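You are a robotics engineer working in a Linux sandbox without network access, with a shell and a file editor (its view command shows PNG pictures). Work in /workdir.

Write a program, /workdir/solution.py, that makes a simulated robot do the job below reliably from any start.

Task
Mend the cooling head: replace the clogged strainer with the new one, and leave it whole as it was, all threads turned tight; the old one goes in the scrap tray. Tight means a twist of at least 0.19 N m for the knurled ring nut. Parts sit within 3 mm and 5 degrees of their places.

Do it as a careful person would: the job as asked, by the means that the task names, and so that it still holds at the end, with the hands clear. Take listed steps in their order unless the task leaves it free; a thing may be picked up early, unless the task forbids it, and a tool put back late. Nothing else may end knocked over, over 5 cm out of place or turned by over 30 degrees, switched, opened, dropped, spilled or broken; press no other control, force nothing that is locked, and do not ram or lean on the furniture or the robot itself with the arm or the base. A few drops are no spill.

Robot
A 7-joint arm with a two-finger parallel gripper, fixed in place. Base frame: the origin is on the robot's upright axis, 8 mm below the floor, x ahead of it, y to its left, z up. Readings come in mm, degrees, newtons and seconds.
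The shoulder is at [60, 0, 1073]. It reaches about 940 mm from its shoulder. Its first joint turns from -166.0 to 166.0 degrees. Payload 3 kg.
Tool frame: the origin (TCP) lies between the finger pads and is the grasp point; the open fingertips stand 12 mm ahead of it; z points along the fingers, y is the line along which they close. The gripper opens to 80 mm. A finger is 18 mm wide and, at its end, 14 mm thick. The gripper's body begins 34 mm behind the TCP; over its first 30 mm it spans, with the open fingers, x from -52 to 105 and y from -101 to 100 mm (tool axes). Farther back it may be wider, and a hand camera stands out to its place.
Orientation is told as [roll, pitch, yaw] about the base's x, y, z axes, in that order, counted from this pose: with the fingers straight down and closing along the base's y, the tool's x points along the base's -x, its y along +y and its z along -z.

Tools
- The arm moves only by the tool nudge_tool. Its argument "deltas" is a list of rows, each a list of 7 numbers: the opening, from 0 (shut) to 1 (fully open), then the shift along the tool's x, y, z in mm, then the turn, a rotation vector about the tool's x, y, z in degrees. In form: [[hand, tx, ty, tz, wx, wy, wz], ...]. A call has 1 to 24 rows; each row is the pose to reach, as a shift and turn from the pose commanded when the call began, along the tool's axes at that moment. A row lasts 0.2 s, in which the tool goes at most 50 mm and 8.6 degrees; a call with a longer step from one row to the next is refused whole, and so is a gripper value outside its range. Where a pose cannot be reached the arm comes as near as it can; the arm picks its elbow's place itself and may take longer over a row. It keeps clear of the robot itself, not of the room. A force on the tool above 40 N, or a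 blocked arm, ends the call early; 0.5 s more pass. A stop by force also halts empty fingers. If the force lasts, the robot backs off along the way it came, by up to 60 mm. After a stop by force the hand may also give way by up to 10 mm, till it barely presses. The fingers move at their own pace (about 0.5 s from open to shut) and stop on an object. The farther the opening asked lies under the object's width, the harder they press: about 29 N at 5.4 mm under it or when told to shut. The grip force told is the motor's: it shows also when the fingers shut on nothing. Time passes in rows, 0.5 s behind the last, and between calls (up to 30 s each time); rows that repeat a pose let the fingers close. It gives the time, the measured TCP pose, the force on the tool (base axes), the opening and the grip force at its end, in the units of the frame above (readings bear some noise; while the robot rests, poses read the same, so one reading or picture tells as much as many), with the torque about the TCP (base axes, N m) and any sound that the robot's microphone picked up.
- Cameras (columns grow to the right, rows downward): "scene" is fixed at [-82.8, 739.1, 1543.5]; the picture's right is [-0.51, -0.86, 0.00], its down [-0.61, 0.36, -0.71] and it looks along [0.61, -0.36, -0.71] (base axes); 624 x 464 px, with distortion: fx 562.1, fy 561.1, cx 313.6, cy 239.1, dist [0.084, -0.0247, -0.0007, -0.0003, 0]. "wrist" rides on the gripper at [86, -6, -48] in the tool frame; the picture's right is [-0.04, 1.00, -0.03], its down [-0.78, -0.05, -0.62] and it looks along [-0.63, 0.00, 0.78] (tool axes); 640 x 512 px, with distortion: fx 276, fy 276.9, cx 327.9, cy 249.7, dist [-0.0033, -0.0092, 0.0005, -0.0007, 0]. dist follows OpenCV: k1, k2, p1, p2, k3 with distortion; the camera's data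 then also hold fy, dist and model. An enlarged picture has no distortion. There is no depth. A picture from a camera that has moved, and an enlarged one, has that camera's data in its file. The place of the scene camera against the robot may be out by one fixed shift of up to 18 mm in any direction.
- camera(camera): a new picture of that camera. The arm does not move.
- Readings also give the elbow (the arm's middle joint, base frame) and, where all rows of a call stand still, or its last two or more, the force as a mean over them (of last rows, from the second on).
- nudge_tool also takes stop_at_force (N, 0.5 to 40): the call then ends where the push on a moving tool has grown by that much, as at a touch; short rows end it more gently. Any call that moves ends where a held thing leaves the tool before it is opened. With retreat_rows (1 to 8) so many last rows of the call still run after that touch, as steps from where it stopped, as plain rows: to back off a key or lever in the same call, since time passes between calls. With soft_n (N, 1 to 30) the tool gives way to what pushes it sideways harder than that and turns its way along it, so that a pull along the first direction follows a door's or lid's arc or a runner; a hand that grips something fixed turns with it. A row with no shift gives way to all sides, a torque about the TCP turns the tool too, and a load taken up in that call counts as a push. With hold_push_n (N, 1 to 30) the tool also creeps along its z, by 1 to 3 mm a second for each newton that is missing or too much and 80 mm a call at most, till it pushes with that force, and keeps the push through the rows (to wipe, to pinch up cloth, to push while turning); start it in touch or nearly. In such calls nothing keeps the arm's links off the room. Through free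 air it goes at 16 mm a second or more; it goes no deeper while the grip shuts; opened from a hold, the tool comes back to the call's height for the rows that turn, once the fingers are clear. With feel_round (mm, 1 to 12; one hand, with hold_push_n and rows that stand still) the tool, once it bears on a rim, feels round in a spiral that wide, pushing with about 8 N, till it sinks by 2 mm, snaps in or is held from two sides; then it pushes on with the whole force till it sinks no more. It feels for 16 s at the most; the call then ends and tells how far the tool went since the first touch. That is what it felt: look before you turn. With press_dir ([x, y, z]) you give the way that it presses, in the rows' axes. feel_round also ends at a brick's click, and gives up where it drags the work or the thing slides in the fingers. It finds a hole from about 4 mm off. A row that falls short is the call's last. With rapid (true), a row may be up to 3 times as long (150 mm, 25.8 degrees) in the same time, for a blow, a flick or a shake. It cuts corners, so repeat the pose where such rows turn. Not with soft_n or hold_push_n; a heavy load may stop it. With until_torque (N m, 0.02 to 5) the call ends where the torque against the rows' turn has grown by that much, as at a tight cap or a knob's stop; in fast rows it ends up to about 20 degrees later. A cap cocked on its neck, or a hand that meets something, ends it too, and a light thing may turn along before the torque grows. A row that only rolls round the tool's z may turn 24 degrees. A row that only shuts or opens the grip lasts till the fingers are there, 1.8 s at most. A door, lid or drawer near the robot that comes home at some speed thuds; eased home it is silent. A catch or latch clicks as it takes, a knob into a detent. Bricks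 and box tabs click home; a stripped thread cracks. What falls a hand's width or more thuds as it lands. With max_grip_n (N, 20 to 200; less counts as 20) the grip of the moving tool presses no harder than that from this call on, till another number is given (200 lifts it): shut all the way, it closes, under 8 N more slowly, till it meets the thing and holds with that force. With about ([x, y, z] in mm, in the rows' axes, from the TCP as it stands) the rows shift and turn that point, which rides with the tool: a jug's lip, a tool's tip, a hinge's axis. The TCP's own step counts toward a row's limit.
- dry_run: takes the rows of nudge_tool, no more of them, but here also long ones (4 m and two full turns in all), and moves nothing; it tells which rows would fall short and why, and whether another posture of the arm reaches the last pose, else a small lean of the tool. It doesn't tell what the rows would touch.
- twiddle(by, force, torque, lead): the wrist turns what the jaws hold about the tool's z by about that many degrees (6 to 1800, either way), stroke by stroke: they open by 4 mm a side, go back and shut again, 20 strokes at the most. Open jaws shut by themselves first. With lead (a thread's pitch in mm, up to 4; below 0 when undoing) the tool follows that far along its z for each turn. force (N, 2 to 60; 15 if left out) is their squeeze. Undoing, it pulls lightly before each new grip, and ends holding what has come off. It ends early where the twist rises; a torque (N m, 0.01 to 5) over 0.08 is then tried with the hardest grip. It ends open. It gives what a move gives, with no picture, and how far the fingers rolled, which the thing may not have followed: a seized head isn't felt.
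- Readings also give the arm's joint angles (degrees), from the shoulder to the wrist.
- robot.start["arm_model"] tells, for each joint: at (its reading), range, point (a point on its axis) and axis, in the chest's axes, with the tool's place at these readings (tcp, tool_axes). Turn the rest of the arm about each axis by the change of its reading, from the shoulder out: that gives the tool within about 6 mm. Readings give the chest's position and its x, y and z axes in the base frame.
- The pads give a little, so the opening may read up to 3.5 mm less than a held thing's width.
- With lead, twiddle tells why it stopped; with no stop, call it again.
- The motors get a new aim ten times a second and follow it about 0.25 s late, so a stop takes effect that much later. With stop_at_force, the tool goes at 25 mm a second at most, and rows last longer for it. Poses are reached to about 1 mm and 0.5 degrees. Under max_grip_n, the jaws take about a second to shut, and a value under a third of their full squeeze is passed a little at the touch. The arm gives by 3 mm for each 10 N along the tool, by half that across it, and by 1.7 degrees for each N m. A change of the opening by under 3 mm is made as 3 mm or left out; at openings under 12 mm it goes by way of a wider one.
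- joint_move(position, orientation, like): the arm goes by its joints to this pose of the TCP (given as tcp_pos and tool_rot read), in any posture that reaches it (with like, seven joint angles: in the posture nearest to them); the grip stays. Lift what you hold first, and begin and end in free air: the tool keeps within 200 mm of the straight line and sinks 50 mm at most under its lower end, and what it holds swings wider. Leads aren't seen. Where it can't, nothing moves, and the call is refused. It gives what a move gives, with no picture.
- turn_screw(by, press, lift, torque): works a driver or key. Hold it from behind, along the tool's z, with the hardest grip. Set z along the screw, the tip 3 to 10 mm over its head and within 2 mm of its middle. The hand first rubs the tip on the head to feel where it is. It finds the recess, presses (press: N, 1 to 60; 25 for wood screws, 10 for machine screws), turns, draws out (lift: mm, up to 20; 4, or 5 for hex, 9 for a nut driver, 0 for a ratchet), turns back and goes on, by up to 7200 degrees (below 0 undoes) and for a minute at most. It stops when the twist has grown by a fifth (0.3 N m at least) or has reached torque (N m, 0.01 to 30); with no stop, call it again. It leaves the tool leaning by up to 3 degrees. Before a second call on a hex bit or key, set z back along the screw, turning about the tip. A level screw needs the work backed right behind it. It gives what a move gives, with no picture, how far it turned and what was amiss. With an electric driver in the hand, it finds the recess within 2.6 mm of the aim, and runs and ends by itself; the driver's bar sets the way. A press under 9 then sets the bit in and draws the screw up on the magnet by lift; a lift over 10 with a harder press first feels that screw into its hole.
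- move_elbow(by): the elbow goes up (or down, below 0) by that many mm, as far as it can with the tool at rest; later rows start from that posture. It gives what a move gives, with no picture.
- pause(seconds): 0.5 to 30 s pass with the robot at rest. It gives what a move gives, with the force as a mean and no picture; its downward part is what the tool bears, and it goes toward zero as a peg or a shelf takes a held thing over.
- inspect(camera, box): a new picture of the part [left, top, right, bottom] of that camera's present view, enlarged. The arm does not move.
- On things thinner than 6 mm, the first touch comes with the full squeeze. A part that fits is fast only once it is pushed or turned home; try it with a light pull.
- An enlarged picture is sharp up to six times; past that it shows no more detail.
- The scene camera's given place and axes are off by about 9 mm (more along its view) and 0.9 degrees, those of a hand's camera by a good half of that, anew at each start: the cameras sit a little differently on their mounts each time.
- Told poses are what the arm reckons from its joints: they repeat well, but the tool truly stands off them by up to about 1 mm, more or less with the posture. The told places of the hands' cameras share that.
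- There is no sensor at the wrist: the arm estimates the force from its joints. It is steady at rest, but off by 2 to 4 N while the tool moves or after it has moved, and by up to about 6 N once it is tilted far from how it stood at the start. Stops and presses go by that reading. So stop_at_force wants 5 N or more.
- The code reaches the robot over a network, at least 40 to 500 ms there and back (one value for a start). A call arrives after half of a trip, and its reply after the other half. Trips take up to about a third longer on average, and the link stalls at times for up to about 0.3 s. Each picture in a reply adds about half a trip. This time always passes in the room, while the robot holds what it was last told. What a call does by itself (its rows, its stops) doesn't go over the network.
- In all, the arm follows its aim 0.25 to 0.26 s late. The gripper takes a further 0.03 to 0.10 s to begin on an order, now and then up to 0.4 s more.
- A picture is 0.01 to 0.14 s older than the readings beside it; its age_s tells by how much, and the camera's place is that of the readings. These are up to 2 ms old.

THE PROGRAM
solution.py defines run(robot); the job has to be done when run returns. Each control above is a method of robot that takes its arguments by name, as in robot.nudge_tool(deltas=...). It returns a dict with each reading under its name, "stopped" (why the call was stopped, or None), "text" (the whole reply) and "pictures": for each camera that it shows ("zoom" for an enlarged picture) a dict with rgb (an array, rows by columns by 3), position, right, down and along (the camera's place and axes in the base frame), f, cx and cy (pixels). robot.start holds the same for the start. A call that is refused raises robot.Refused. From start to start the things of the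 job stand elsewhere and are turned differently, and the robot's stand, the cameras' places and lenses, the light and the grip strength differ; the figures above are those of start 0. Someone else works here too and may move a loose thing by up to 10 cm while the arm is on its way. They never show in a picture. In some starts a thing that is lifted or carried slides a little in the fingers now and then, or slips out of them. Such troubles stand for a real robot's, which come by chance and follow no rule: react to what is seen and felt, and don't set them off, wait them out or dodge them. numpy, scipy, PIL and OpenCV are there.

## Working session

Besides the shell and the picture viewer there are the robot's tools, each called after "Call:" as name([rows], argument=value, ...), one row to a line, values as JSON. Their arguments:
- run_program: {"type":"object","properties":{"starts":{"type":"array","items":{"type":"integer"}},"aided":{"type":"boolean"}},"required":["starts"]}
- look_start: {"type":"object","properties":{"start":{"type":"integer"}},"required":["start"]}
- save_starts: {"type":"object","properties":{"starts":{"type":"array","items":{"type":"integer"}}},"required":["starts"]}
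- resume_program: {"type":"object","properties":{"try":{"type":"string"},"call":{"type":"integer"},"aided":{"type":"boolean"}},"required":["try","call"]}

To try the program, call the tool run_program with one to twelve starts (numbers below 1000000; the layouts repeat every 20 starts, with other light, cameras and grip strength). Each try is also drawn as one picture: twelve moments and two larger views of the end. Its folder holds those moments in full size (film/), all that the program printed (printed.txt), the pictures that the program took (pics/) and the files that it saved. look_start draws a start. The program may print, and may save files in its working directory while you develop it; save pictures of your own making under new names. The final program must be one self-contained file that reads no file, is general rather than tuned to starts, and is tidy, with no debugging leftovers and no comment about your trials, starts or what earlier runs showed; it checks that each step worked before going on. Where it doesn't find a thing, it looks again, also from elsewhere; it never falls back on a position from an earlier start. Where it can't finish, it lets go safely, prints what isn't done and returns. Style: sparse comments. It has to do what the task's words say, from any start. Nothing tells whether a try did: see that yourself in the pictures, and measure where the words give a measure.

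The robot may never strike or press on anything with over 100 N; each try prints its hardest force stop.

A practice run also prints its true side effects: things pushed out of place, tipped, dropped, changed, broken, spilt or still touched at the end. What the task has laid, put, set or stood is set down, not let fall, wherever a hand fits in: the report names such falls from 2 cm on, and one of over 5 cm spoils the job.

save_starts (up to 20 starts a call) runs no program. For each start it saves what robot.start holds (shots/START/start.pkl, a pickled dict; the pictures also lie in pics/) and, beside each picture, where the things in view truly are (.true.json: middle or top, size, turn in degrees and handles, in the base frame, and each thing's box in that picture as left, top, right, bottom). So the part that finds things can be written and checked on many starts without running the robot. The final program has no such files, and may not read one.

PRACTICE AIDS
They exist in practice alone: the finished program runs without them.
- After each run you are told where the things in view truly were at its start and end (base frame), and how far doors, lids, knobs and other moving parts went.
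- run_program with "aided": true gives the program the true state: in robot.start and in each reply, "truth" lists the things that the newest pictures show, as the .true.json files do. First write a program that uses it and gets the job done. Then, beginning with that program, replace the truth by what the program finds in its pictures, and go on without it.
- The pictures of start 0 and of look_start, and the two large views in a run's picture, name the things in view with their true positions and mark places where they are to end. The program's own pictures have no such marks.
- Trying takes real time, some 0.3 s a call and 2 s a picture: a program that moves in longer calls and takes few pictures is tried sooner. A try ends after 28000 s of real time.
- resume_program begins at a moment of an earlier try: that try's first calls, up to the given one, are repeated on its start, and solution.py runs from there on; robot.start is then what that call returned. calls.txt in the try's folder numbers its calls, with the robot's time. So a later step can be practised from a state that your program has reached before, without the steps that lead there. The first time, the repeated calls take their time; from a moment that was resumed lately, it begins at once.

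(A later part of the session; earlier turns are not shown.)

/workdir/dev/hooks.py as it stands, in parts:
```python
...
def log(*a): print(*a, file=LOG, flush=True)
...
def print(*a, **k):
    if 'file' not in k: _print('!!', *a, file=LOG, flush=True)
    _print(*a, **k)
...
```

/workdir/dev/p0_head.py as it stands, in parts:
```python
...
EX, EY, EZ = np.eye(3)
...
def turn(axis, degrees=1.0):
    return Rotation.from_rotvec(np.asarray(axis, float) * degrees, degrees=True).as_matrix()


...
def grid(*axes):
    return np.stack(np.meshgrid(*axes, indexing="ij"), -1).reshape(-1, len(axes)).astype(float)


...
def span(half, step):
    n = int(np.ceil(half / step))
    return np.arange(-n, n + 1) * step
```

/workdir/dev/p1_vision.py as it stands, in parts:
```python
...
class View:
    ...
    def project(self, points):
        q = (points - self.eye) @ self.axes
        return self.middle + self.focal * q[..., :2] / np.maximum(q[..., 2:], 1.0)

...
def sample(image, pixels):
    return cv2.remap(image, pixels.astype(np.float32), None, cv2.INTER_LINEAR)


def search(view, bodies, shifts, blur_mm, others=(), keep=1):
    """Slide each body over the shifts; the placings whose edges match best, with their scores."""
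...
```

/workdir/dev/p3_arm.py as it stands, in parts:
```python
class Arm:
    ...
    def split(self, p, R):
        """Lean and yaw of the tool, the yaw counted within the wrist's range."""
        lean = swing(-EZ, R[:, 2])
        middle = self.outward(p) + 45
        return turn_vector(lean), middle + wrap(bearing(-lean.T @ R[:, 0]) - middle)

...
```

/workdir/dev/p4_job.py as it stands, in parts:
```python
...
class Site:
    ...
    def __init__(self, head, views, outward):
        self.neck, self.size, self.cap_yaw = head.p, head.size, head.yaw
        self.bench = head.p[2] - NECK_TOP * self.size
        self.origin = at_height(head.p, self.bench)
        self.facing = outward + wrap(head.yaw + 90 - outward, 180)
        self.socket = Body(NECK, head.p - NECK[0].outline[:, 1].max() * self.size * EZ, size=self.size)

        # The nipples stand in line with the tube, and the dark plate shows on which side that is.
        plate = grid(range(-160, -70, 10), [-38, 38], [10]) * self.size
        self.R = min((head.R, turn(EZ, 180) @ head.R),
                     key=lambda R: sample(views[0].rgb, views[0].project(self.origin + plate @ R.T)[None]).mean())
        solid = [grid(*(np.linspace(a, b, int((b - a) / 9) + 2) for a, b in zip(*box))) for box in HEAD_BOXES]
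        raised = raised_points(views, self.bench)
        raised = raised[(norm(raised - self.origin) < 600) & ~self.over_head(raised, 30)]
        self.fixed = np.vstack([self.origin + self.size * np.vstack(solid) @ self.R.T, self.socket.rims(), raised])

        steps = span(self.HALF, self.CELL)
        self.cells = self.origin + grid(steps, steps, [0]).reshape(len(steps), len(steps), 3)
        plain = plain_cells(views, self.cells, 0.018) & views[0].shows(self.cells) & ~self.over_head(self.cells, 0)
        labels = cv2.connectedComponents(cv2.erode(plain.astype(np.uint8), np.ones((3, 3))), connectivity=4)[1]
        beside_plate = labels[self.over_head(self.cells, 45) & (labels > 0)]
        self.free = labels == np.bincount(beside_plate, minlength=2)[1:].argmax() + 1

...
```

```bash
        return rise

    def measure_head(self, head):
        """Fix the neck's axis and the camera's mount by views from all round, the height by touch."""
        arm = self.arm
        out = arm.outward(head.p)
        self.go(head.p + 140 * EZ, pointing_down(out))
        views = [arm.zoom(head.centre, 55)]
        head = match_head(views[0], head, 22, 30, [-10, 0, 10])[1]
        for yaw, aside in ((0, 45), (80, 0), (160, 0), (0, -45), (-80, 0)):
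            self.go(head.p + turn(EZ, out) @ [0, aside, 92], pointing_down(out + yaw))
            views.append(arm.zoom(head.centre - 4 * EZ, 46))
        head, mount = calibrate(views, head)
        if sorted(support(view, head) for view in views)[1] < LIKELY:
            raise Retry("the views of the head do not agree")
        rise = self.feel_nut(head, 32)
        arm.mount = mount + [*(rise * EZ @ views[0].told_axes), 0, 0, 0]
        return head.moved(rise * EZ)

    def survey(self):
        arm = self.arm
        arm.opening, arm.mount = 80.0, np.zeros(6)
        head = self.measure_head(self.find_head())
        arm.opening = 80.0
        origin = head.p - NECK_TOP * head.size * EZ
        shift, lean = self.LOOKOUTS[0]
        views = []
        for step in ((-45, 0, -45), (0, 70, 0), (45, 0, 45), (0, -70, 0), (0, 0, 0)):
            self.go(*self.lookout(origin, np.add(shift, step), lean))
            views.insert(0, arm.look())
        self.site = Site(head, views, arm.outward(head.p))
        for part in (self.nut, self.cap, self.old):
            part.body = self.site.seat(part)
        self.seek_tray()
        self.seek(self.new)

    def overviews(self):
        for shift, lean in self.LOOKOUTS:
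            pose = self.lookout(self.site.origin, shift, lean)
            if self.arm.reaches(*pose):
                self.travel(*pose)
                yield self.arm.look()

    def seek_tray(self):
        for view in self.overviews():
            tray = Tray.find(view, self.site.bench, self.site.origin)
            if tray:
                self.tray = tray
                return
        raise Failed("the scrap tray was not found")

    # Finding the parts

    def neighbours(self, part, point):
        bodies = [other.body for other in self.parts if other.body and other is not part] + [self.site.socket]
        return [body for body in bodies if norm(body.centre - point) < 70]

    def seek(self, part, misses=()):
        """Search the bench for the part, beginning near where it last was."""
        site = self.site
        last = part.body.centre if part.body else site.neck
        for view in self.overviews():
            spots = [(norm(view.project(point) - view.project(last)) / 100 + abs(np.log(area / part.area)), point)
                     for point, area in colour_spots(view, part.colour, site.bench + 35)
                     if norm(point - site.origin) < 550 and 0.12 < area / part.area < 4]
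            close = []
            for _, point in sorted(spots, key=lambda spot: spot[0]):
                if len(close) < 5 and all(norm(point - other) > 12 for other, _ in close):
                    close.append([point, None])
            for ways in attitudes(part.shape):
                for spot in close:
                    point = spot[0]
                    spot[1] = spot[1] or self.arm.zoom(point, 50)
                    guesses = [Body(part.shape, point - part.mark * site.size * R[:, 2], R, site.size) for R in ways]
                    deep = 75 if site.over_head(point, 50) else 20
                    score, body = match_part(spot[1], guesses, deep, self.neighbours(part, point))
                    if score > 0.66 and body.bottom() > site.bench - 25 and all(
                            norm(body.centre - miss) > 15 for miss in misses):
                        if body.bottom() < site.bench + 18:
                            sight = body.centre - view.eye
                            body = body.moved(sight * (site.bench - body.bottom()) / sight[2])
                        part.body = self.plumb(body, 8)
                        return
        raise Failed(f"the {part.name} was not found")

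    @staticmethod
    def plumb(body, slack):
        """Take a nearly upright body as upright; a strainer is the same either way up."""
        if body.shape is STRAINER and body.tilt > 90:
            body = body.moved(R=turn(body.R[:, 0], 180))
        up = EZ if body.tilt < 90 else -EZ
        return body.moved(R=swing(body.axis, up)) if angle_between(body.axis, up) < slack else body

    def look_at(self, part):
        """The part's pose from close by, or None if it is not there."""
        body = part.body
        view = self.arm.zoom(body.centre, max(body.radius, body.height / 2) + 20)
        others = self.neighbours(part, body.centre)
        score, seen = match_level(view, body, others)
        for ways in ([body.R], *attitudes(part.shape)):
            if score > (SURE if len(ways) == 1 else 0.7):
                break
            guesses = [body.moved(R=R @ body.R.T) for R in ways]
            rival = match_part(view, guesses, 16, others)
            if rival[0] > score + 0.05:
                score, seen = rival
        return self.plumb(seen, 2) if score > LIKELY else None

    def locate(self, part):
        """Hover over the part and measure it. Gives the pose to take it with, if there is one."""
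        misses = []
        for _ in range(8):
            options = self.grasps(part)
            grasp = self.choose(options, part)
            pose = grasp or self.choose([(cost, p + 50 * EZ, R) for cost, p, R in options], part)
            expected, seen = part.body, None
            if pose:
                self.travel(pose[0] + self.HOVER * EZ, pose[1])
                if self.arm.opening != self.opening(part):
                    self.arm.jaws(self.opening(part))
                seen = self.look_at(part)
            if seen is None:
                self.seek(part, misses[1:])
                misses.append(expected.centre)
                continue
            part.body = seen
            if norm(seen.centre - expected.centre) < 8 and angle_between(seen.axis, expected.axis) < 4:
                return grasp and (grasp[0] + seen.centre - expected.centre, grasp[1])
        raise Failed(f"the {part.name} could not be made out")

    def on_neck(self, part):
        return norm((part.body.centre - self.site.neck)[:2]) < 12

    def off_head(self, part):
        return part.body.bottom() < self.site.bench + 16 or not self.site.over_head(part.body.centre, 0)

    def in_tray(self, part):
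        return self.tray.margin(part.body.centre) > 6 and part.body.bottom() < self.site.bench + 14

    def seated(self, part, spin=2.5):
        body, seat = part.body, self.site.seat(part)
        off = body.p - seat.p
        turned = part is self.cap and abs(wrap(body.yaw - seat.yaw, 180)) > spin
        return norm(off[:2]) < 2.6 and abs(off[2]) < (7.5 if part is self.nut else 3) and body.tilt < 4 and not turned

    # Handling the parts

    def opening(self, part):
        return part.width * self.site.size + 17

    def grasps(self, part):
        """Ways to take the part across its axis; the more nearly along the axis, the cheaper."""
        body, size = part.body, self.site.size
        floor, tips = body.bottom(), hand_boxes(0)[:1]
        if abs(body.tilt - 90) > 72:
            lean = swing(EZ, body.axis * np.sign(body.axis[2]))
            yaws, bodies = self.site.facing + np.arange(-180, 180, 15), [body]
        else:
            lean, yaws, bodies = np.eye(3), bearing(body.axis) + np.array([0, 180]), [body]
            if body.shape is STRAINER:
                bodies.append(body.moved(R=turn(body.R[:, 0], 180)))
        options = []
        for yaw, pitch in grid(yaws, span(45, 5)):
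            R = lean @ pointing_down(yaw) @ turn(EY, pitch)
            for way in bodies:
                along = -R[:, 2] @ way.axis
                p = way.p + way.axis * (part.hold * size - 9) - 9 * max(along, 0) * R[:, 2]
                p[2] = max(p[2], floor + 1.5 + lowest(tips, R))
                options.append((4 * angle_between(-R[:, 2], way.axis) + self.turn_cost(yaw), p, R))
        return options

    def grip(self, part):
        arm = self.arm
        arm.jaws(0)
        if abs(arm.gap() - part.width * self.site.size) > 5:
            arm.jaws(0)
        if abs(arm.gap() - part.width * self.site.size) > 5:
            arm.jaws(self.opening(part))
            raise Retry(f"the fingers missed the {part.name}")
        self.held, self.held_at = part, arm.pose()
        if part.shape is STRAINER and part.body.axis @ arm.R[:, 2] > 0:
            part.body = part.body.moved(R=turn(part.body.R[:, 0], 180))

    def release(self):
        part, self.held = self.held, None
        part.body = self.plumb(part.body.carried(self.held_at, self.arm.pose()), 3)
        for _ in range(3):
            self.arm.jaws(self.opening(part))
            if self.arm.gap() > self.opening(part) - 6:
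                return
        raise Failed("the fingers do not open")

    def in_hand(self, R):
        """The held part about the TCP if the tool is turned to R."""
        return self.held.body.carried(self.held_at, (np.zeros(3), R))

    def look_in_hand(self):
        """Measure how the part sits in the fingers. True if it is straight and well held."""
        part, (p, R) = self.held, self.arm.pose()
        expected = part.body.carried(self.held_at, (p, R))
        score, body = match_held(self.arm.zoom(expected.centre, 34), expected)
        if score < LIKELY:
            body = expected
        part.body, self.held_at = body.moved((p - body.centre) @ R[:, 1] * R[:, 1]), (p, R)
        hold = (p - body.p) @ body.axis - part.hold * self.site.size
        return score > LIKELY and angle_between(body.axis, -R[:, 2]) < 9 and -4 < hold < 9

    def pick(self, part, p, R):
        if part is self.nut and self.seated(part):
            self.unscrew()
        else:
            self.go(at_height(p, self.arm.p[2] - 8), R)
            self.go(p, stop_at_force=9)
            self.grip(part)
        rise = self.cruise() - self.arm.p[2] - 15 if self.on_neck(part) else 25
        self.go(self.arm.p + max(rise, 10) * EZ, step=5, stop_at_force=16)

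    def set_down(self, p, R):
        self.travel(p + 22 * EZ, R)
        if not self.touch_down(p - 10 * EZ, 7):
            raise Retry(f"nothing was felt under the {self.held.name}")
        self.release()

    def park(self, part):
        """Set the held part on free bench, as nearly upright as the hand allows."""
        site = self.site
        spots = site.cells[::5, ::5].reshape(-1, 3)
        spots = spots[(site.room(spots) > part.body.radius) & (self.tray.margin(spots) < -40)]
        costs = 0.1 * norm(spots - site.origin) + np.maximum(48 - site.room(spots), 0)
        for other in self.parts:
            if other.body and other is not part and not self.on_neck(other):
                costs += np.maximum(100 - norm((spots - other.body.centre)[:, :2]), 0)
        order = np.argsort(costs)[:120]
        axis = self.in_hand(np.eye(3)).axis
        options = []
        for yaw, tilt in grid(site.facing + np.arange(-180, 180, 30), span(120, 4)):
            pitch = np.degrees(np.arctan2(axis[0], -axis[2])) + tilt
            R = pointing_down(yaw) @ turn(EY, pitch)
            body = self.in_hand(R)
            if abs(wrap(pitch)) < 62 and lowest(hand_boxes(0)[2:], R) < -body.bottom() - 5:
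                cost, foot = 6 * abs(tilt) + self.turn_cost(yaw), at_height(body.centre, body.bottom())
                options += [(cost + costs[i], spots[i] - foot, R) for i in order]
        pose = self.choose(options, part)
        if not pose:
            raise Failed(f"there is no room to put the {part.name} down")
        p, R = pose
        self.travel(at_height(p, max(self.cruise(), site.bench + 150)), R)
        if not site.look_again(self.arm.look(), at_height(p, site.bench)):
            raise Retry(f"the place meant for the {part.name} is no longer free")
        self.set_down(p, R)

    def scrap(self, part):
        site = self.site
        for _ in range(4):
            options = []
            for x, y, yaw in grid(span(24, 12), span(24, 12), site.facing + np.arange(-180, 180, 15)):
                R = pointing_down(yaw)
                body = self.in_hand(R)
                p = self.tray.centre + self.tray.R @ [x, y, Tray.FLOOR] - at_height(body.centre, body.bottom())
                options.append((0.5 * np.hypot(x, y) + self.turn_cost(yaw), p, R))
            pose = self.choose(options, part)
            if not pose:
                raise Failed("the hand cannot get into the scrap tray")
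            self.travel(at_height(pose[0], site.bench + 150), pose[1])
            tray = Tray.find(self.arm.look(), site.bench, self.tray.centre)
            if tray and norm(tray.centre - self.tray.centre) < 10:
                return self.set_down(*pose)
            if tray:
                self.tray = tray
            else:
                self.seek_tray()
        raise Retry("the scrap tray is not where it was")

    def seating(self, part, yaw):
        """The tool's pose that has the held part on its seat, at about this yaw."""
        R = pointing_down(yaw)
        if self.in_hand(R).tilt > 1.2:
            R = swing(self.in_hand(R).axis, EZ) @ R
        if part is self.cap:
            R = turn(EZ, wrap(self.site.cap_yaw - self.in_hand(R).yaw, 180)) @ R
        return self.site.seat(part).p - self.in_hand(R).p, R

    def mount(self, part):
        """Lower the held part onto the neck; where it catches, lift it and aim a little differently."""
        arm = self.arm
        poses = [self.seating(part, self.site.facing + yaw) for yaw in (0, 90, 180, -90)]
        pose = self.choose([(self.turn_cost(arm.split(p, R)[1]), p + 10 * EZ, R) for p, R in poses], part)
        if not pose:
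            raise Failed(f"the hand cannot bring the {part.name} to the neck")
        yaw, entry = arm.split(*pose)[1], self.cruise() - 6
        self.travel(at_height(pose[0], entry + 6), pose[1])
        for aside in ((0, 0), (0, 0), (1.5, 0), (-1.5, 0), (0, 1.5), (0, -1.5)):
            if not self.look_in_hand():
                break
            p, R = self.seating(part, yaw)
            p = p + R @ [*aside, 0]
            self.go(at_height(p, entry), R)
            self.touch_down(p - 6 * EZ, 12)
            if arm.pose()[0][2] - p[2] < (7 if part is self.nut else 2.8):
                return self.release()
            self.go(at_height(arm.p, entry + 6), step=5, stop_at_force=20)
        self.park(part)

    def bring(self, part, deliver, arrived):
        """Take the part and deliver it until a look shows that it has arrived."""
        for _ in range(12):
            try:
                if not self.held:
                    grasp = self.locate(part)
                    if arrived(part):
                        return
                    if not grasp:
                        raise Failed(f"the hand cannot get at the {part.name}")
                    self.pick(part, *grasp)
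                straight = self.look_in_hand()
                (deliver if straight or part is self.old else self.park)(part)
            except Retry as trouble:
                print(f"Trying again: {trouble}.")
                self.arm.move(at_height(self.arm.p, max(self.arm.p[2], self.cruise())), step=10, stop_at_force=25)
        raise Failed(f"the {part.name} could not be brought to its place")

    # The thread

    def turn_hand_to(self, yaw):
        by = self.arm.split(self.arm.p, self.arm.R)[1] - self.arm.outward(self.site.neck) - yaw
        if abs(by) > 1 and not self.arm.roll(by):
            raise Retry("the hand was stopped as it turned")

    def grip_nut(self, yaw):
        """Take the nut on the neck, with the hand at this yaw from outward."""
        arm, site = self.arm, self.site
        p = at_height(site.neck, self.nut.body.p[2] + self.nut.hold * site.size)
        R = pointing_down(arm.outward(site.neck) + yaw)
        self.turn_hand_to(yaw)
        if arm.p[2] > p[2] + 50:
            self.go(p + 48 * EZ, R)
        self.go(p, R, stop_at_force=12)
        self.grip(self.nut)

    def unscrew(self):
        """Undo the nut stroke by stroke until it follows a light pull."""
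        arm = self.arm
        for _ in range(14):
            self.grip_nut(-68)
            arm.roll(-self.STROKE, step=18)
            self.check_hold()
            level = arm.p + self.PITCH * self.STROKE / 360 * EZ
            self.go(level + 4 * EZ, step=2)
            if arm.pose()[0][2] > level[2] + 2.6:
                return
            self.go(level)
            self.release()
        raise Failed("the ring nut does not come off")

    def pull_up(self):
        """Turn on in small steps, reading the twist at rest. True once the nut holds against it."""
        twists = []
        for _ in range(14):
            self.arm.roll(3)
            twists.append(self.arm.twist())
            if len(twists) > 1 and np.mean(twists[-2:]) > 0.45:
                return True
            if len(twists) > 5 and np.mean(twists[-3:]) < 0.08:
                return False
        return np.mean(twists[-7:]) > 0.32

    def tighten(self):
        arm, lowest_foot = self.arm, self.site.seat(self.nut).p[2]
        for _ in range(14):
            self.nut.body = self.nut.body.moved(max(lowest_foot - self.nut.body.p[2], 0) * EZ)
            self.grip_nut(178)
            self.go(arm.p - 1.6 * EZ)
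            free = all(arm.roll(self.STROKE / 2, step=8, until_torque=0.3) and arm.twist() < 0.25 for _ in range(2))
            tight = not free and self.pull_up()
            self.check_hold()
            self.release()
            if tight:
                return True
        return False

    def close_up(self):
        """Tighten the nut. True if it has come down all the way and the cap stands as it did."""
        site = self.site
        for _ in range(3):
            try:
                tight = self.tighten()
                self.go(at_height(self.arm.p, self.cruise()), step=20)
                down = tight and self.feel_nut(site.seat(self.cap), 9) < 1.5
                self.locate(self.cap)
                return down and self.seated(self.cap, spin=4.2)
            except Retry as trouble:
                print(f"Trying again: {trouble}.")
                if self.held:
                    self.release()
                self.bring(self.nut, self.mount, self.seated)
        return False

    # The job

    def look_round(self):
        for _ in range(3):
            try:
                return self.survey()
            except Retry as trouble:
                print(f"Trying again: {trouble}.")
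                self.arm.move(at_height(self.arm.p, self.arm.robot.start["tcp_pos"][2]))
        raise Failed("the head could not be measured")

    def put_together(self):
        for attempt in range(3):
            if attempt:
                self.bring(self.nut, self.park, self.off_head)
            self.bring(self.cap, self.mount, self.seated)
            self.bring(self.nut, self.mount, self.seated)
            if self.close_up():
                return
        raise Failed("the head does not close as it should")

    def steps(self):
        return [("find the head and the parts", self.look_round),
                ("take the ring nut off", lambda: self.bring(self.nut, self.park, self.off_head)),
                ("take the cap off", lambda: self.bring(self.cap, self.park, self.off_head)),
                ("put the clogged strainer in the tray", lambda: self.bring(self.old, self.scrap, self.in_tray)),
                ("fit the new strainer", lambda: self.bring(self.new, self.mount, self.seated)),
                ("refit the cap and tighten the ring nut", self.put_together)]

    def stand_clear(self):
        """Put down whatever is still held and lift the hand away."""
        arm = self.arm
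        if self.held:
            try:
                self.park(self.held)
            except (Retry, Failed):
                arm.move(at_height(arm.p, self.site.bench + 12), step=2, stop_at_force=8)
                arm.jaws(min(arm.gap() + 15, 80))
        if self.site:
            arm.move(at_height(arm.p, max(arm.p[2], self.cruise())), step=20)
            arm.move(at_height(self.site.neck, arm.p[2]))
            arm.move(*self.lookout(self.site.origin, (-120, 0, 330), 0))


def run(robot):
    job = Job(robot)
    steps = job.steps()
    try:
        while steps:
            steps[0][1]()
            steps.pop(0)
        print("Done: the new strainer is in, the head is closed and tight, the old strainer is in the tray.")
    except (Failed, robot.Refused) as trouble:
        print(f"Stopped: {trouble}. Not done: {'; '.join(name for name, _ in steps)}.")
    job.stand_clear()
E
python3 - <<'E'
p='/workdir/dev/hooks.py'; s=open(p).read()
a=s.index("_run = run")
s=s[:a]+'''def _show(r):
    if isinstance(r, Body): return f'<{r.centre} bot {r.bottom():.1f} tilt {r.tilt:.1f} yaw {r.yaw:.1f} s {r.size:.3f}>'
    if isinstance(r, Tray): return f'<tray {r.centre} {r.half}>'
    if isinstance(r, np.ndarray) and r.shape == (3, 3): return str(Rotation.from_matrix(r @ TOOL_DOWN).as_euler('xyz', degrees=True).round(1))
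    if isinstance(r, tuple): return ' '.join(map(_show, r))
    if isinstance(r, float): return f'{r:.2f}'
    return str(r)
def _trace(f):
    def wrapped(*a, **k):
        t = time.process_time(); r = f(*a, **k); log('>', f.__name__, _show(r), f'({time.process_time() - t:.1f}s)'); return r
    return wrapped
for _n in ('match_level', 'match_part', 'match_held', 'calibrate'): globals()[_n] = _trace(globals()[_n])
for _n in ('choose', 'spot_head', 'feel_nut', 'measure_head', 'look_in_hand', 'seated', 'pull_up', 'close_up', 'in_tray', 'off_head'): setattr(Job, _n, _trace(getattr(Job, _n)))
Site.look_again = _trace(Site.look_again); Tray.find = staticmethod(_trace(Tray.find)); Arm.twist = _trace(Arm.twist)
_print = print
def print(*a, **k):
    if 'file' not in k: _print('!!', *a, file=LOG, flush=True)
    _print(*a, **k)
_run = run; _init = Job.__init__
def _job_init(self, robot):
    robot.job = self; _init(self, robot)
Job.__init__ = _job_init
def run(robot):
    global SPY
    SPY = Spy(robot); SPY.Refused = robot.Refused
    try: _run(SPY)
    except Exception: log(traceback.format_exc()); raise
    finally:
        log('cpu', time.process_time())
        s = SPY.job.site
        if s: pickle.dump({k: v for k, v in s.__dict__.items() if k != 'socket'}, open('site.pkl', 'wb'))
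'''
s=s.replace("'wrapped', '<lambda>', '<listcomp>')","'wrapped', '<lambda>', '<listcomp>', '<genexpr>', 'move', 'look_round', 'survey', 'put_together')")
open(p,'w').write(s)
E
dev/build hooks.py; wc -l solution.py; cat > /tmp/t.py <<'E'
exec(open('/workdir/dev/devlib.py').read()); exec(open('/workdir/dev/p4_job.py').read())
import time
ims = []
for run, neck, s, yaw in (('011_start15', [681.3, 308.94, 804.75], 1.057, 133.3), ('011_start22', [513.95, 509.53, 797.32], 1.0187, 148.2), ('011_start17', [566.49, 394.9, 798.5], 1.073, 138.5)):
    views = [view(load(f)) for f in sorted(glob.glob(f'/workdir/runs/{run}/pic_*_stereo.pkl'))]
    t = time.time(); site = Site(Body(CLOSED_HEAD, neck, turn(EZ, yaw), s), views, bearing(np.array(neck) - [60, 0, 0])); print(time.time() - t, len(site.fixed), site.facing)
    im = sample(views[0].rgb, views[0].project(site.cells)); im[site.free] = im[site.free] * [0.7, 1, 0.7]
    tray = Tray.find(views[0], site.bench, site.origin); print(tray.centre, tray.half, true(load(glob.glob(f'/workdir/runs/{run}/pic_*_stereo.pkl')[0]), 'scrap tray'))
    P = np.vstack([site.fixed, tray.rim()]); u = ((P - site.origin)[:, :2] + 340) / 2; u = u[(u.min(1) > 0) & (u.max(1) < 340)].astype(int); im[u[:, 0], u[:, 1]] = [255, 0, 255]
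    print([(p.round(), round(a)) for p, a in colour_spots(views[0], 'brass', site.bench + 35) if 80 < a < 2600 and norm(p - site.origin) < 550])
    ims.append(im)
mont(ims, 3, 0.8)
E
python3 /tmp/t.py
```

```text
1367 solution.py
4.466447591781616 4450 43.30000000000001
[814.24 131.18 728.65] [48.19 58.08] {'name': 'scrap tray', 'top': [816.0, 132.0, 733.0], 'size': [108.0, 86.0], 'yaw': 140.0}
[(array([668., 297., 764.]), 2141), (array([743., 232., 764.]), 426), (array([571., 430., 764.]), 165), (array([668., 298., 764.]), 1937), (array([750., 236., 764.]), 139), (array([571., 430., 764.]), 84)]
4.499965190887451 4696 58.199999999999996
[715.83 380.37 723.97] [49.9  55.25] {'name': 'scrap tray', 'top': [717.0, 380.0, 728.0], 'size': [105.0, 88.0], 'yaw': -40.0}
[(array([504., 495., 759.]), 1912), (array([380., 595., 759.]), 143), (array([646., 465., 759.]), 376), (array([504., 495., 759.]), 1531), (array([650., 467., 759.]), 171)]
4.6486594676971436 4423 48.50000000000001
[673.04 253.72 721.24] [50.53 58.17] {'name': 'scrap tray', 'top': [674.0, 255.0, 726.0], 'size': [106.0, 92.0], 'yaw': 155.0}
[(array([549., 284., 756.]), 516), (array([442., 506., 756.]), 137), (array([658., 820., 756.]), 492), (array([553., 287., 756.]), 227), (array([658., 820., 756.]), 258)]
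```

View /tmp/a.png

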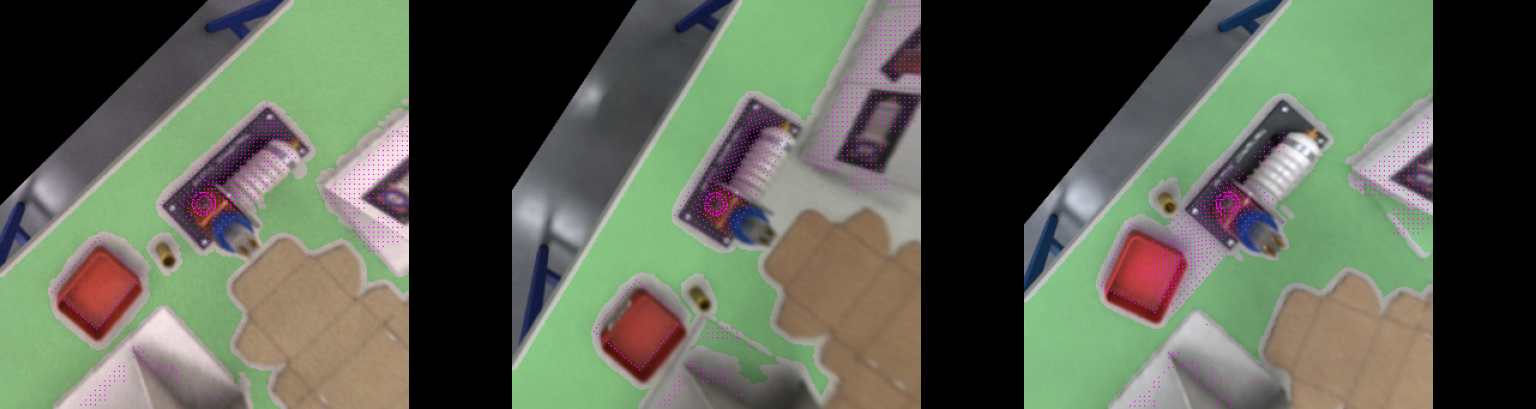

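```bash
cd /workdir; python3 - <<'E'
p='/workdir/dev/p4_job.py'; s=open(p).read()
a=s.index("        # The nipples stand in line"); b=s.index("        solid = [")
s=s[:a]+'''        # The nipples stand in line with the tube, and the dark plate shows on which side that is.
        def plate_brightness(R):
            plate = self.origin + grid(range(-172, -60, 6), span(42, 6), [10]) @ R.T * self.size
            return np.quantile(sample(views[0].rgb, views[0].project(plate)[None]).max(-1), 0.3)

        self.R = min(head.R, turn(EZ, 180) @ head.R, key=plate_brightness)
'''+s[b:]
open(p,'w').write(s)
E
dev/build hooks.py; cat > dev/lg <<'E'
#!/bin/bash
# lg RUN [grep args]
r=$1; shift; f=$(ls -d /workdir/runs/$r*/ | tail -n 1)log.txt
if [ $# = 0 ]; then cat $f; else grep -E "$@" $f; fi | sed -E "s/np\.float64//g; s/'//g; s/\.0([],)])/\1/g; s/, / /g; s/ +/ /g" | cut -c1-${W:-230}
E
chmod +x dev/lg
```

```text
(no output)
```

Call:
run_program(starts=[15,17,0,22], aided=true)

```text
start 15: the program ran to its end; ended at 482 s after 277 calls; force stops 0; side effects: none; picture: runs/012_start15/film.png
truly, at the start (base frame, mm): new strainer middle [755.0, 239.0, 745.0], turned 13.0 degrees; water cap middle [681.0, 310.0, 828.0], turned -47.0 degrees; knurled ring nut middle [681.0, 310.0, 807.0], turned -47.0 degrees; scrap tray top [816.0, 132.0, 733.0], turned 140.0 degrees
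truly, at the end (base frame, mm): water cap middle [682.0, 310.0, 828.0], turned -47.0 degrees; knurled ring nut middle [681.0, 310.0, 807.0], turned -17.0 degrees; clogged strainer middle [813.0, 133.0, 749.0], turned -47.0 degrees; scrap tray top [816.0, 133.0, 733.0], turned 140.0 degrees; scrap tray middle [816.0, 133.0, 743.0], turned 140.0 degrees; brown mailer tuck flap middle [794.0, 414.0, 731.0], turned to -0.0 degrees (shut 90.0, open 0.0)
truly, parts that move: brown mailer tuck flap turns from 90 (shut) to 0 (open) degrees: -0 at the start, -0 to -0 on the way, -0 at the end; brown mailer lid turns from 90 (shut) to 0 (open) degrees: -0 at the start, -0 to -0 on the way, -0 at the end; brown mailer right lid wing turns from 90 (shut) to 0 (open) degrees: 0 at the start, 0 to 0 on the way, 0 at the end; brown mailer left lid wing turns from 90 (shut) to 0 (open) degrees: 0 at the start, 0 to 0 on the way, 0 at the end; brown mailer back wall turns from 90 (shut) to 0 (open) degrees: -0 at the start, -0 to -0 on the way, -0 at the end; brown mailer right back ear turns from 90 (shut) to 0 (open) degrees: 0 at the start, 0 to 0 on the way, 0 at the end; brown mailer left back ear turns from 90 (shut) to 0 (open) degrees: 0 at the start, 0 to 0 on the way, 0 at the end; brown mailer right outer wall turns from 90 (shut) to 0 (open) degrees: -0 at the start, -0 to -0 on the way, -0 at the end
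Done: the new strainer is in, the head is closed and tight, the old strainer is in the tray.

start 17: the program ran to its end; ended at 514 s after 261 calls; force stops 0; side effects: none; picture: runs/012_start17/film.png
truly, at the start (base frame, mm): new strainer middle [556.0, 290.0, 738.0], turned -24.0 degrees; water cap middle [567.0, 396.0, 822.0], turned -42.0 degrees; knurled ring nut middle [567.0, 396.0, 801.0], turned -42.0 degrees; scrap tray top [674.0, 255.0, 726.0], turned 155.0 degrees
truly, at the end (base frame, mm): water cap middle [567.0, 395.0, 822.0], turned -42.0 degrees; knurled ring nut middle [567.0, 396.0, 801.0], turned -177.0 degrees; clogged strainer middle [671.0, 253.0, 742.0], turned -42.0 degrees; scrap tray top [674.0, 255.0, 726.0], turned 155.0 degrees; scrap tray middle [674.0, 255.0, 736.0], turned 155.0 degrees
truly, parts that move: brown mailer tuck flap turns from 90 (shut) to 0 (open) degrees: -0 at the start, -0 to -0 on the way, -0 at the end; brown mailer right lid wing turns from 90 (shut) to 0 (open) degrees: 0 at the start, 0 to 0 on the way, 0 at the end; brown mailer lid turns from 90 (shut) to 0 (open) degrees: -0 at the start, -0 to -0 on the way, -0 at the end; brown mailer right back ear turns from 90 (shut) to 0 (open) degrees: 0 at the start, 0 to 0 on the way, 0 at the end; brown mailer left lid wing turns from 90 (shut) to 0 (open) degrees: 0 at the start, 0 to 0 on the way, 0 at the end; brown mailer back wall turns from 90 (shut) to 0 (open) degrees: -0 at the start, -0 to -0 on the way, -0 at the end; brown mailer right wall top turns from 90 (shut) to 0 (open) degrees: 0 at the start, 0 to 0 on the way, 0 at the end; brown mailer left back ear turns from 90 (shut) to 0 (open) degrees: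 0 at the start, 0 to 0 on the way, 0 at the end
Trying again: the nut was not felt where it was seen.
Done: the new strainer is in, the head is closed and tight, the old strainer is in the tray.

start 0: the program ran to its end; ended at 385 s after 238 calls; force stops 0; side effects: none; picture: runs/012_start0/film.png
truly, at the start (base frame, mm): new strainer middle [743.0, 298.0, 743.0], turned 171.0 degrees; water cap middle [651.0, 318.0, 821.0], turned -57.0 degrees; knurled ring nut middle [651.0, 318.0, 801.0], turned -57.0 degrees; scrap tray top [685.0, 175.0, 732.0], turned -121.0 degrees
truly, at the end (base frame, mm): water cap middle [651.0, 317.0, 821.0], turned -56.0 degrees; knurled ring nut middle [651.0, 318.0, 801.0], turned -156.0 degrees; clogged strainer middle [684.0, 175.0, 747.0], turned -57.0 degrees; scrap tray top [686.0, 175.0, 732.0], turned -121.0 degrees; scrap tray middle [686.0, 175.0, 741.0], turned -121.0 degrees; brown mailer tuck flap middle [821.0, 394.0, 729.0], turned to -0.0 degrees (shut 90.0, open 0.0)
truly, parts that move: brown mailer tuck flap turns from 90 (shut) to 0 (open) degrees: -0 at the start, -0 to -0 on the way, -0 at the end; brown mailer right lid wing turns from 90 (shut) to 0 (open) degrees: 0 at the start, 0 to 0 on the way, 0 at the end; brown mailer lid turns from 90 (shut) to 0 (open) degrees: -0 at the start, -0 to -0 on the way, -0 at the end; brown mailer left lid wing turns from 90 (shut) to 0 (open) degrees: 0 at the start, 0 to 0 on the way, 0 at the end; brown mailer right back ear turns from 90 (shut) to 0 (open) degrees: 0 at the start, 0 to 0 on the way, 0 at the end; brown mailer back wall turns from 90 (shut) to 0 (open) degrees: -0 at the start, -0 to -0 on the way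, -0 at the end; brown mailer left back ear turns from 90 (shut) to 0 (open) degrees: 0 at the start, 0 to 0 on the way, 0 at the end; brown mailer right outer wall turns from 90 (shut) to 0 (open) degrees: -0 at the start, -0 to -0 on the way, -0 at the end
Done: the new strainer is in, the head is closed and tight, the old strainer is in the tray.

start 22: the program ran to its end; ended at 400 s after 253 calls; force stops 0; side effects: none; picture: runs/012_start22/film.png
truly, at the start (base frame, mm): new strainer middle [659.0, 473.0, 740.0], turned -103.0 degrees; water cap middle [514.0, 510.0, 820.0], turned -32.0 degrees; knurled ring nut middle [514.0, 510.0, 800.0], turned -32.0 degrees; scrap tray top [717.0, 380.0, 728.0], turned -40.0 degrees; scrap tray middle [717.0, 380.0, 738.0], turned -40.0 degrees
truly, at the end (base frame, mm): water cap middle [514.0, 509.0, 820.0], turned -31.0 degrees; knurled ring nut middle [514.0, 510.0, 800.0], turned -55.0 degrees; clogged strainer middle [713.0, 378.0, 744.0], turned -31.0 degrees; scrap tray top [718.0, 380.0, 728.0], turned -40.0 degrees; brown mailer tuck flap middle [582.0, 640.0, 726.0], turned to -0.0 degrees (shut 90.0, open 0.0); scrap tray middle [718.0, 380.0, 738.0], turned -40.0 degrees
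truly, parts that move: brown mailer tuck flap turns from 90 (shut) to 0 (open) degrees: -0 at the start, -0 to -0 on the way, -0 at the end; brown mailer lid turns from 90 (shut) to 0 (open) degrees: -0 at the start, -0 to -0 on the way, -0 at the end; brown mailer left lid wing turns from 90 (shut) to 0 (open) degrees: 0 at the start, 0 to 0 on the way, 0 at the end; brown mailer right lid wing turns from 90 (shut) to 0 (open) degrees: 0 at the start, 0 to 0 on the way, 0 at the end; brown mailer back wall turns from 90 (shut) to 0 (open) degrees: -0 at the start, -0 to -0 on the way, -0 at the end; brown mailer left back ear turns from 90 (shut) to 0 (open) degrees: 0 at the start, 0 to 0 on the way, 0 at the end; brown mailer right back ear turns from 90 (shut) to 0 (open) degrees: 0 at the start, 0 to 0 on the way, 0 at the end; brown mailer left outer wall turns from 90 (shut) to 0 (open) degrees: -0 at the start, -0 to -0 on the way, -0 at the end
Done: the new strainer is in, the head is closed and tight, the old strainer is in the tray.
```

```bash
cd /workdir; W=150 dev/lg 012_start15 "^>|^!!|cpu" | grep -v twist; echo; W=200 dev/lg 012_start17 "calibrate|feel_nut" | head -n 12
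```

```text
> spot_head <[658.77 333.36 853.22] bot 825.9 tilt 0.0 yaw 133.9 s 1.030> (1.1s)
> spot_head <[672.68 312.31 833.93] bot 806.6 tilt 0.0 yaw 133.1 s 1.030> (1.1s)
> calibrate <[681.11 308.99 827.21] bot 799.3 tilt 0.0 yaw 133.5 s 1.053> [-6.16 0.12 0.03 0.05 -0.01 -0.29] (2.7s)
> feel_nut 0.25 (0.0s)
> measure_head <[681.11 308.99 827.46] bot 799.5 tilt 0.0 yaw 133.5 s 1.053> (4.0s)
> find <tray [811.75 131.73 728.97] [45.05 58.12]> (0.0s)
> match_part 0.60 <[749.43 237.36 749.51] bot 733.6 tilt 0.4 yaw 1.2 s 1.053> (1.0s)
> match_part 0.41 <[613.3 277.94 864.42] bot 847.4 tilt 7.6 yaw 1.6 s 1.053> (1.1s)
> match_part 0.31 <[560.99 420.48 782.53] bot 765.3 tilt 9.2 yaw 7.1 s 1.053> (1.0s)
> match_part 0.56 <[762.7 240.39 732.83] bot 719.8 tilt 96.6 yaw -166.1 s 1.053> (2.2s)
> match_part 0.53 <[620.25 277.64 827.91] bot 816.5 tilt 89.9 yaw -147.3 s 1.053> (2.1s)
> match_part 0.44 <[596.59 470.54 714.22] bot 701.8 tilt 94.8 yaw 69.9 s 1.053> (2.1s)
> match_part 0.64 <[762.74 240.44 732.35] bot 715.6 tilt 6.1 yaw 2.0 s 1.053> (6.3s)
> match_part 0.53 <[662.79 310.17 744.68] bot 727.1 tilt 55.9 yaw 26.7 s 1.053> (6.3s)
> match_part 0.46 <[576.27 445.3 748.48] bot 730.6 tilt 52.4 yaw 28.6 s 1.053> (6.3s)
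> match_part 0.48 <[671.9 202.08 989.96] bot 972.0 tilt 15.7 yaw 3.7 s 1.053> (1.2s)
> match_part 0.85 <[753.18 237.82 747.61] bot 731.8 tilt 0.4 yaw -2.9 s 1.053> (0.2s)
> choose [681.11 308.99 818.06] [ 0. 0. 43.5] (0.3s)
> match_level 0.73 <[681.03 308.92 807. ] bot 799.5 tilt 0.0 yaw 136.7 s 1.053> (0.2s)
> match_part 0.78 <[681.29 309.29 806.57] bot 798.9 tilt 0.4 yaw 133.2 s 1.053> (1.1s)
> off_head False (0.0s)
> seated True (0.0s)
> match_held 0.81 <[680.5 308.59 870.32] bot 862.3 tilt 1.1 yaw 138.3 s 1.053> (0.3s)
> look_in_hand True (0.3s)
> choose [670.86 178.75 747.48] [-0. -1.1 43.5] (0.2s)
> look_again True (0.1s)
> choose [671.62 179.33 747.78] [ 0. 0. 43.5] (0.0s)
> match_level 0.82 <[670.68 179.04 736.73] bot 729.2 tilt 0.0 yaw -19.8 s 1.053> (0.2s)
> off_head True (0.0s)
> choose [681.11 308.99 832.17] [ 0. 0. 43.5] (0.0s)
> match_level 0.83 <[680.97 308.78 827.46] bot 804.8 tilt 0.0 yaw 133.0 s 1.053> (0.3s)
> off_head False (0.0s)
> match_held 0.87 <[681.24 309.46 849.69] bot 826.9 tilt 0.2 yaw 133.8 s 1.053> (0.3s)
> look_in_hand True (0.3s)
> choose [590.99 248.88 757.02] [ 0. -0.3 43.5] (0.2s)
> look_again True (0.1s)
> choose [592.42 249. 756.1 ] [ 0. 0. 43.5] (0.0s)
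> match_level 0.79 <[592.48 249.28 751.39] bot 728.7 tilt 0.0 yaw 133.3 s 1.053> (0.3s)
> off_head True (0.0s)
> choose [681.11 308.99 821.43] [ 0. 0. 43.5] (0.2s)
> match_level 0.84 <[680.86 308.72 807.74] bot 791.9 tilt 0.0 yaw 135.5 s 1.053> (0.1s)
> in_tray False (0.0s)
> match_held 0.81 <[680.54 309.06 821.49] bot 805.6 tilt 0.3 yaw 135.6 s 1.053> (0.2s)
> look_in_hand True (0.3s)
> choose [811.73 131.72 762.66] [ 0. 0. 43.5] (0.0s)
> find <tray [815.74 132.35 728.97] [47.78 57.31]> (0.0s)
> choose [812.6 131.93 761.98] [ 0. 0. 43.5] (0.0s)
> match_level 0.88 <[812.63 132.14 748.29] bot 732.5 tilt 0.0 yaw 135.7 s 1.053> (0.1s)
> in_tray True (0.0s)
> choose [753.8 238.5 758.52] [ 0. 0. 133.5] (0.0s)
> match_level 0.90 <[754.47 238.33 744.83] bot 729.0 tilt 0.0 yaw -4.2 s 1.053> (0.1s)
> seated False (0.0s)
> match_held 0.88 <[754.24 238.06 770.05] bot 754.2 tilt 0.2 yaw -4.3 s 1.053> (0.2s)
> look_in_hand True (0.2s)
> choose [681.03 308.93 830.99] [ 0. 0. 43.5] (0.0s)
> match_held 0.85 <[681.13 309.33 837.03] bot 821.2 tilt 0.2 yaw -91.2 s 1.053> (0.2s)
> look_in_hand True (0.3s)
> choose [681.3 309.23 821.42] [ 0. 0. 43.5] (0.2s)
> match_level 0.88 <[681.22 309.33 807.73] bot 791.9 tilt 0.0 yaw -95.0 s 1.053> (0.1s)
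> seated True (0.0s)
> choose [592.48 249.28 756.1 ] [ 0. 0. 43.5] (0.0s)
> match_level 0.82 <[592.25 249.41 751.39] bot 728.7 tilt 0.0 yaw 133.1 s 1.053> (0.2s)
> seated False (0.0s)
> match_held 0.82 <[592.13 249.83 776.36] bot 753.7 tilt 0.1 yaw 132.8 s 1.053> (0.3s)
> look_in_hand True (0.3s)
> choose [681.05 308.99 841.99] [ 0. 0. 44.1] (0.0s)
> match_held 0.88 <[680.53 309. 864.32] bot 841.6 tilt 0.2 yaw 134.3 s 1.053> (0.3s)
> look_in_hand True (0.3s)
> choose [681.86 309.18 831.43] [ 0. 0. 43.5] (0.0s)
> match_level 0.79 <[682.09 309.94 826.72] bot 804.0 tilt 0.0 yaw 133.2 s 1.053> (0.3s)
> seated True (0.0s)
> choose [670.68 179.04 747.78] [ 0. 0. 43.5] (0.0s)
> match_level 0.83 <[670.66 179.14 736.73] bot 729.2 tilt 0.0 yaw -20.4 s 1.053> (0.2s)
> seated False (0.0s)
> seated False (0.0s)
> match_held 0.82 <[670.6 178.94 761.81] bot 754.2 tilt 0.3 yaw -28.1 s 1.053> (0.3s)
> look_in_hand True (0.3s)
> choose [681.04 308.87 828.09] [ 0. 0. 43.5] (0.0s)
> match_held 0.84 <[681.18 309.57 884.2 ] bot 876.6 tilt 0.3 yaw -28.0 s 1.053> (0.3s)
> look_in_hand True (0.3s)
> choose [681.34 308.72 823.56] [ 0. 0. 43.5] (0.1s)
> match_level 0.77 <[680.84 308.55 812.5 ] bot 805.0 tilt 0.0 yaw -33.2 s 1.053> (0.2s)
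> match_part 0.78 <[681.01 308.76 812.14] bot 804.6 tilt 0.2 yaw -28.5 s 1.053> (0.3s)
> seated True (0.0s)
> pull_up True (0.0s)
> feel_nut 0.10 (0.0s)
> choose [682.09 309.94 831.43] [ 0. 0. 43.5] (0.2s)
> match_level 0.79 <[681.78 309.75 826.72] bot 804.0 tilt 0.0 yaw 133.1 s 1.053> (0.3s)
> seated True (0.0s)
> close_up True (0.9s)
!! Done: the new strainer is in the head is closed and tight the old strainer is in the tray.
cpu 52.572755585

> calibrate <[566.55 394.94 864.2 ] bot 835.7 tilt 0.0 yaw 138.5 s 1.076> [ -0.63 22.7 -20.31 0.38 0.55 0.63] (2.8s)
 #18 measure_head/feel_nut t 37.3 p [566.4 394.6 914.1] rot [-0.1 -0.1 38.2] F [-3 0.2 -1.5] Tz 0.08 gap 80.0 0.1 q7 -7.2 
 #19 measure_head/feel_nut/jaws t 39.3 p [566.4 394.9 913.3] rot [0 -0.1 37.9] F [-3.3 0.3 -1.8] Tz 0.07 gap 40.0 0.0 q7 -7.0 
 #20 measure_head/feel_nut t 41.0 p [566.4 394.8 895.8] rot [0 -0.1 37.9] F [-1.7 0.9 -1.1] Tz 0.23 gap 40.0 0.1 q7 -7.4 
 #21 measure_head/feel_nut/touch_down t 46.4 p [566.5 394.9 863.1] rot [0 -0.1 37.9] F [-1.3 0.4 -1.1] Tz 0.22 gap 40.0 0.1 q7 -8.0 
 #22 measure_head/feel_nut/touch_down t 51.7 p [566.4 394.8 830.9] rot [0 -0.1 37.9] F [-2 0.3 -1.1] Tz 0.17 gap 40.0 0.1 q7 -8.6 
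> calibrate <[566.51 394.77 812.96] bot 784.5 tilt 0.0 yaw 138.2 s 1.072> [ 5.3 -8.14 20.87 0.49 0.36 0.85] (2.8s)
 #41 measure_head/feel_nut t 91.0 p [566.5 394.6 862.3] rot [0 0 38] F [-4.2 0.1 0.3] Tz 0.11 gap 80.0 0.0 q7 -7.9 
 #42 measure_head/feel_nut/jaws t 93.0 p [566.5 394.6 862.3] rot [0 0 38.1] F [-4 -0.1 -0.1] Tz 0.11 gap 40.0 0.1 q7 -8.0 
 #43 measure_head/feel_nut t 94.8 p [566.2 394.8 844.4] rot [0 0 38.1] F [-2.7 0.5 0.1] Tz 0.13 gap 40.0 0.1 q7 -8.3 
 #44 measure_head/feel_nut/touch_down t 99.8 p [566.5 395.2 820.9] rot [0 0.1 38.1] F [-2.3 -0.6 -1.1] Tz 0.12 gap 40.0 0.1 q7 -8.6 ["stopped in row 20: the force on the tool changed by as much as was
 #45 measure_head/feel_nut t 101.4 p [566.3 395.2 867] rot [0 0 38.1] F [-2.6 -0.7 -0.8] Tz 0.22 gap 40.0 0.0 q7 -7.4 
```

```bash
cd /workdir; cat > dev/tq.py <<'E'
import sys, re, glob
for d in sorted(glob.glob(f'/workdir/runs/{sys.argv[1]}*/')):
    out = []
    for l in open(d + 'log.txt'):
        m = re.search(r'tighten/(pull_up/)?roll t \S+ p \[.*?, (\S+)\] rot \[.*?, .*?, (\S+)\] F \[.*?, .*?, (\S+)\] Tz (\S+) gap (\S+)', l)
        if m: out.append(f'{m[5]}' if m[1] else f'[z{m[2][-3:]} F{m[4]} T{m[5]}{" STOP" if "stopped" in l else ""}]')
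        if l.startswith('> pull_up'): out.append(l.split()[2])
        if l.startswith('> twist'): tw = l.split()[2]
    if out: print(d.split('/')[-2], ' '.join(out[-int(sys.argv[2]) if len(sys.argv) > 2 else 0:]), 'last', tw)
E
python3 dev/tq.py 012
```

```text
012_start0 [z4.3 F3.0 T0.01] [z3.9 F0.7 T-0.09] [z3.6 F3.9 T-0.03] [z3.0 F0.5 T-0.07] [z3.0 F1.7 T-0.06] [z2.4 F4.0 T-0.15] [z1.0 F2.3 T-0.01] [z0.8 F0.6 T-0.08 STOP] 0.59 0.52 True last 0.58
012_start15 [z2.8 F2.0 T-0.04] [z2.5 F3.6 T0.04] [z2.0 F2.4 T-0.01] [z1.4 F1.2 T-0.01] [z1.0 F2.1 T0.01] [z0.6 F1.9 T0.03] [z0.5 F1.9 T-0.02] [z0.0 F3.1 T0.03] [z8.7 F-1.5 T-0.01] [z8.2 F0.7 T-0.04] [z9.0 F-1.0 T-0.34 STOP] 0.38 0.42 0.98 True last 1.02
012_start17 [z5.8 F2.6 T0.25] [z5.3 F1.8 T0.08] [z3.7 F3.0 T0.09] [z3.2 F0.5 T0.22] [z2.8 F2.4 T0.05] [z2.4 F-1.0 T0.05] [z2.8 F5.4 T0.21] [z2.4 F-0.1 T-0.05 STOP] 0.75 0.71 True last 0.59
012_start22 [z3.3 F3.1 T-0.08] [z3.0 F4.8 T0.05] [z2.7 F4.3 T-0.07] [z2.5 F3.1 T0.02] [z1.7 F2.4 T-0.2] [z1.5 F3.2 T0.0] [z1.5 F2.8 T-0.21] [z1.2 F2.2 T-0.25] [z0.6 F1.4 T-0.36 STOP] 0.2 0.5 0.56 True last 0.64
```

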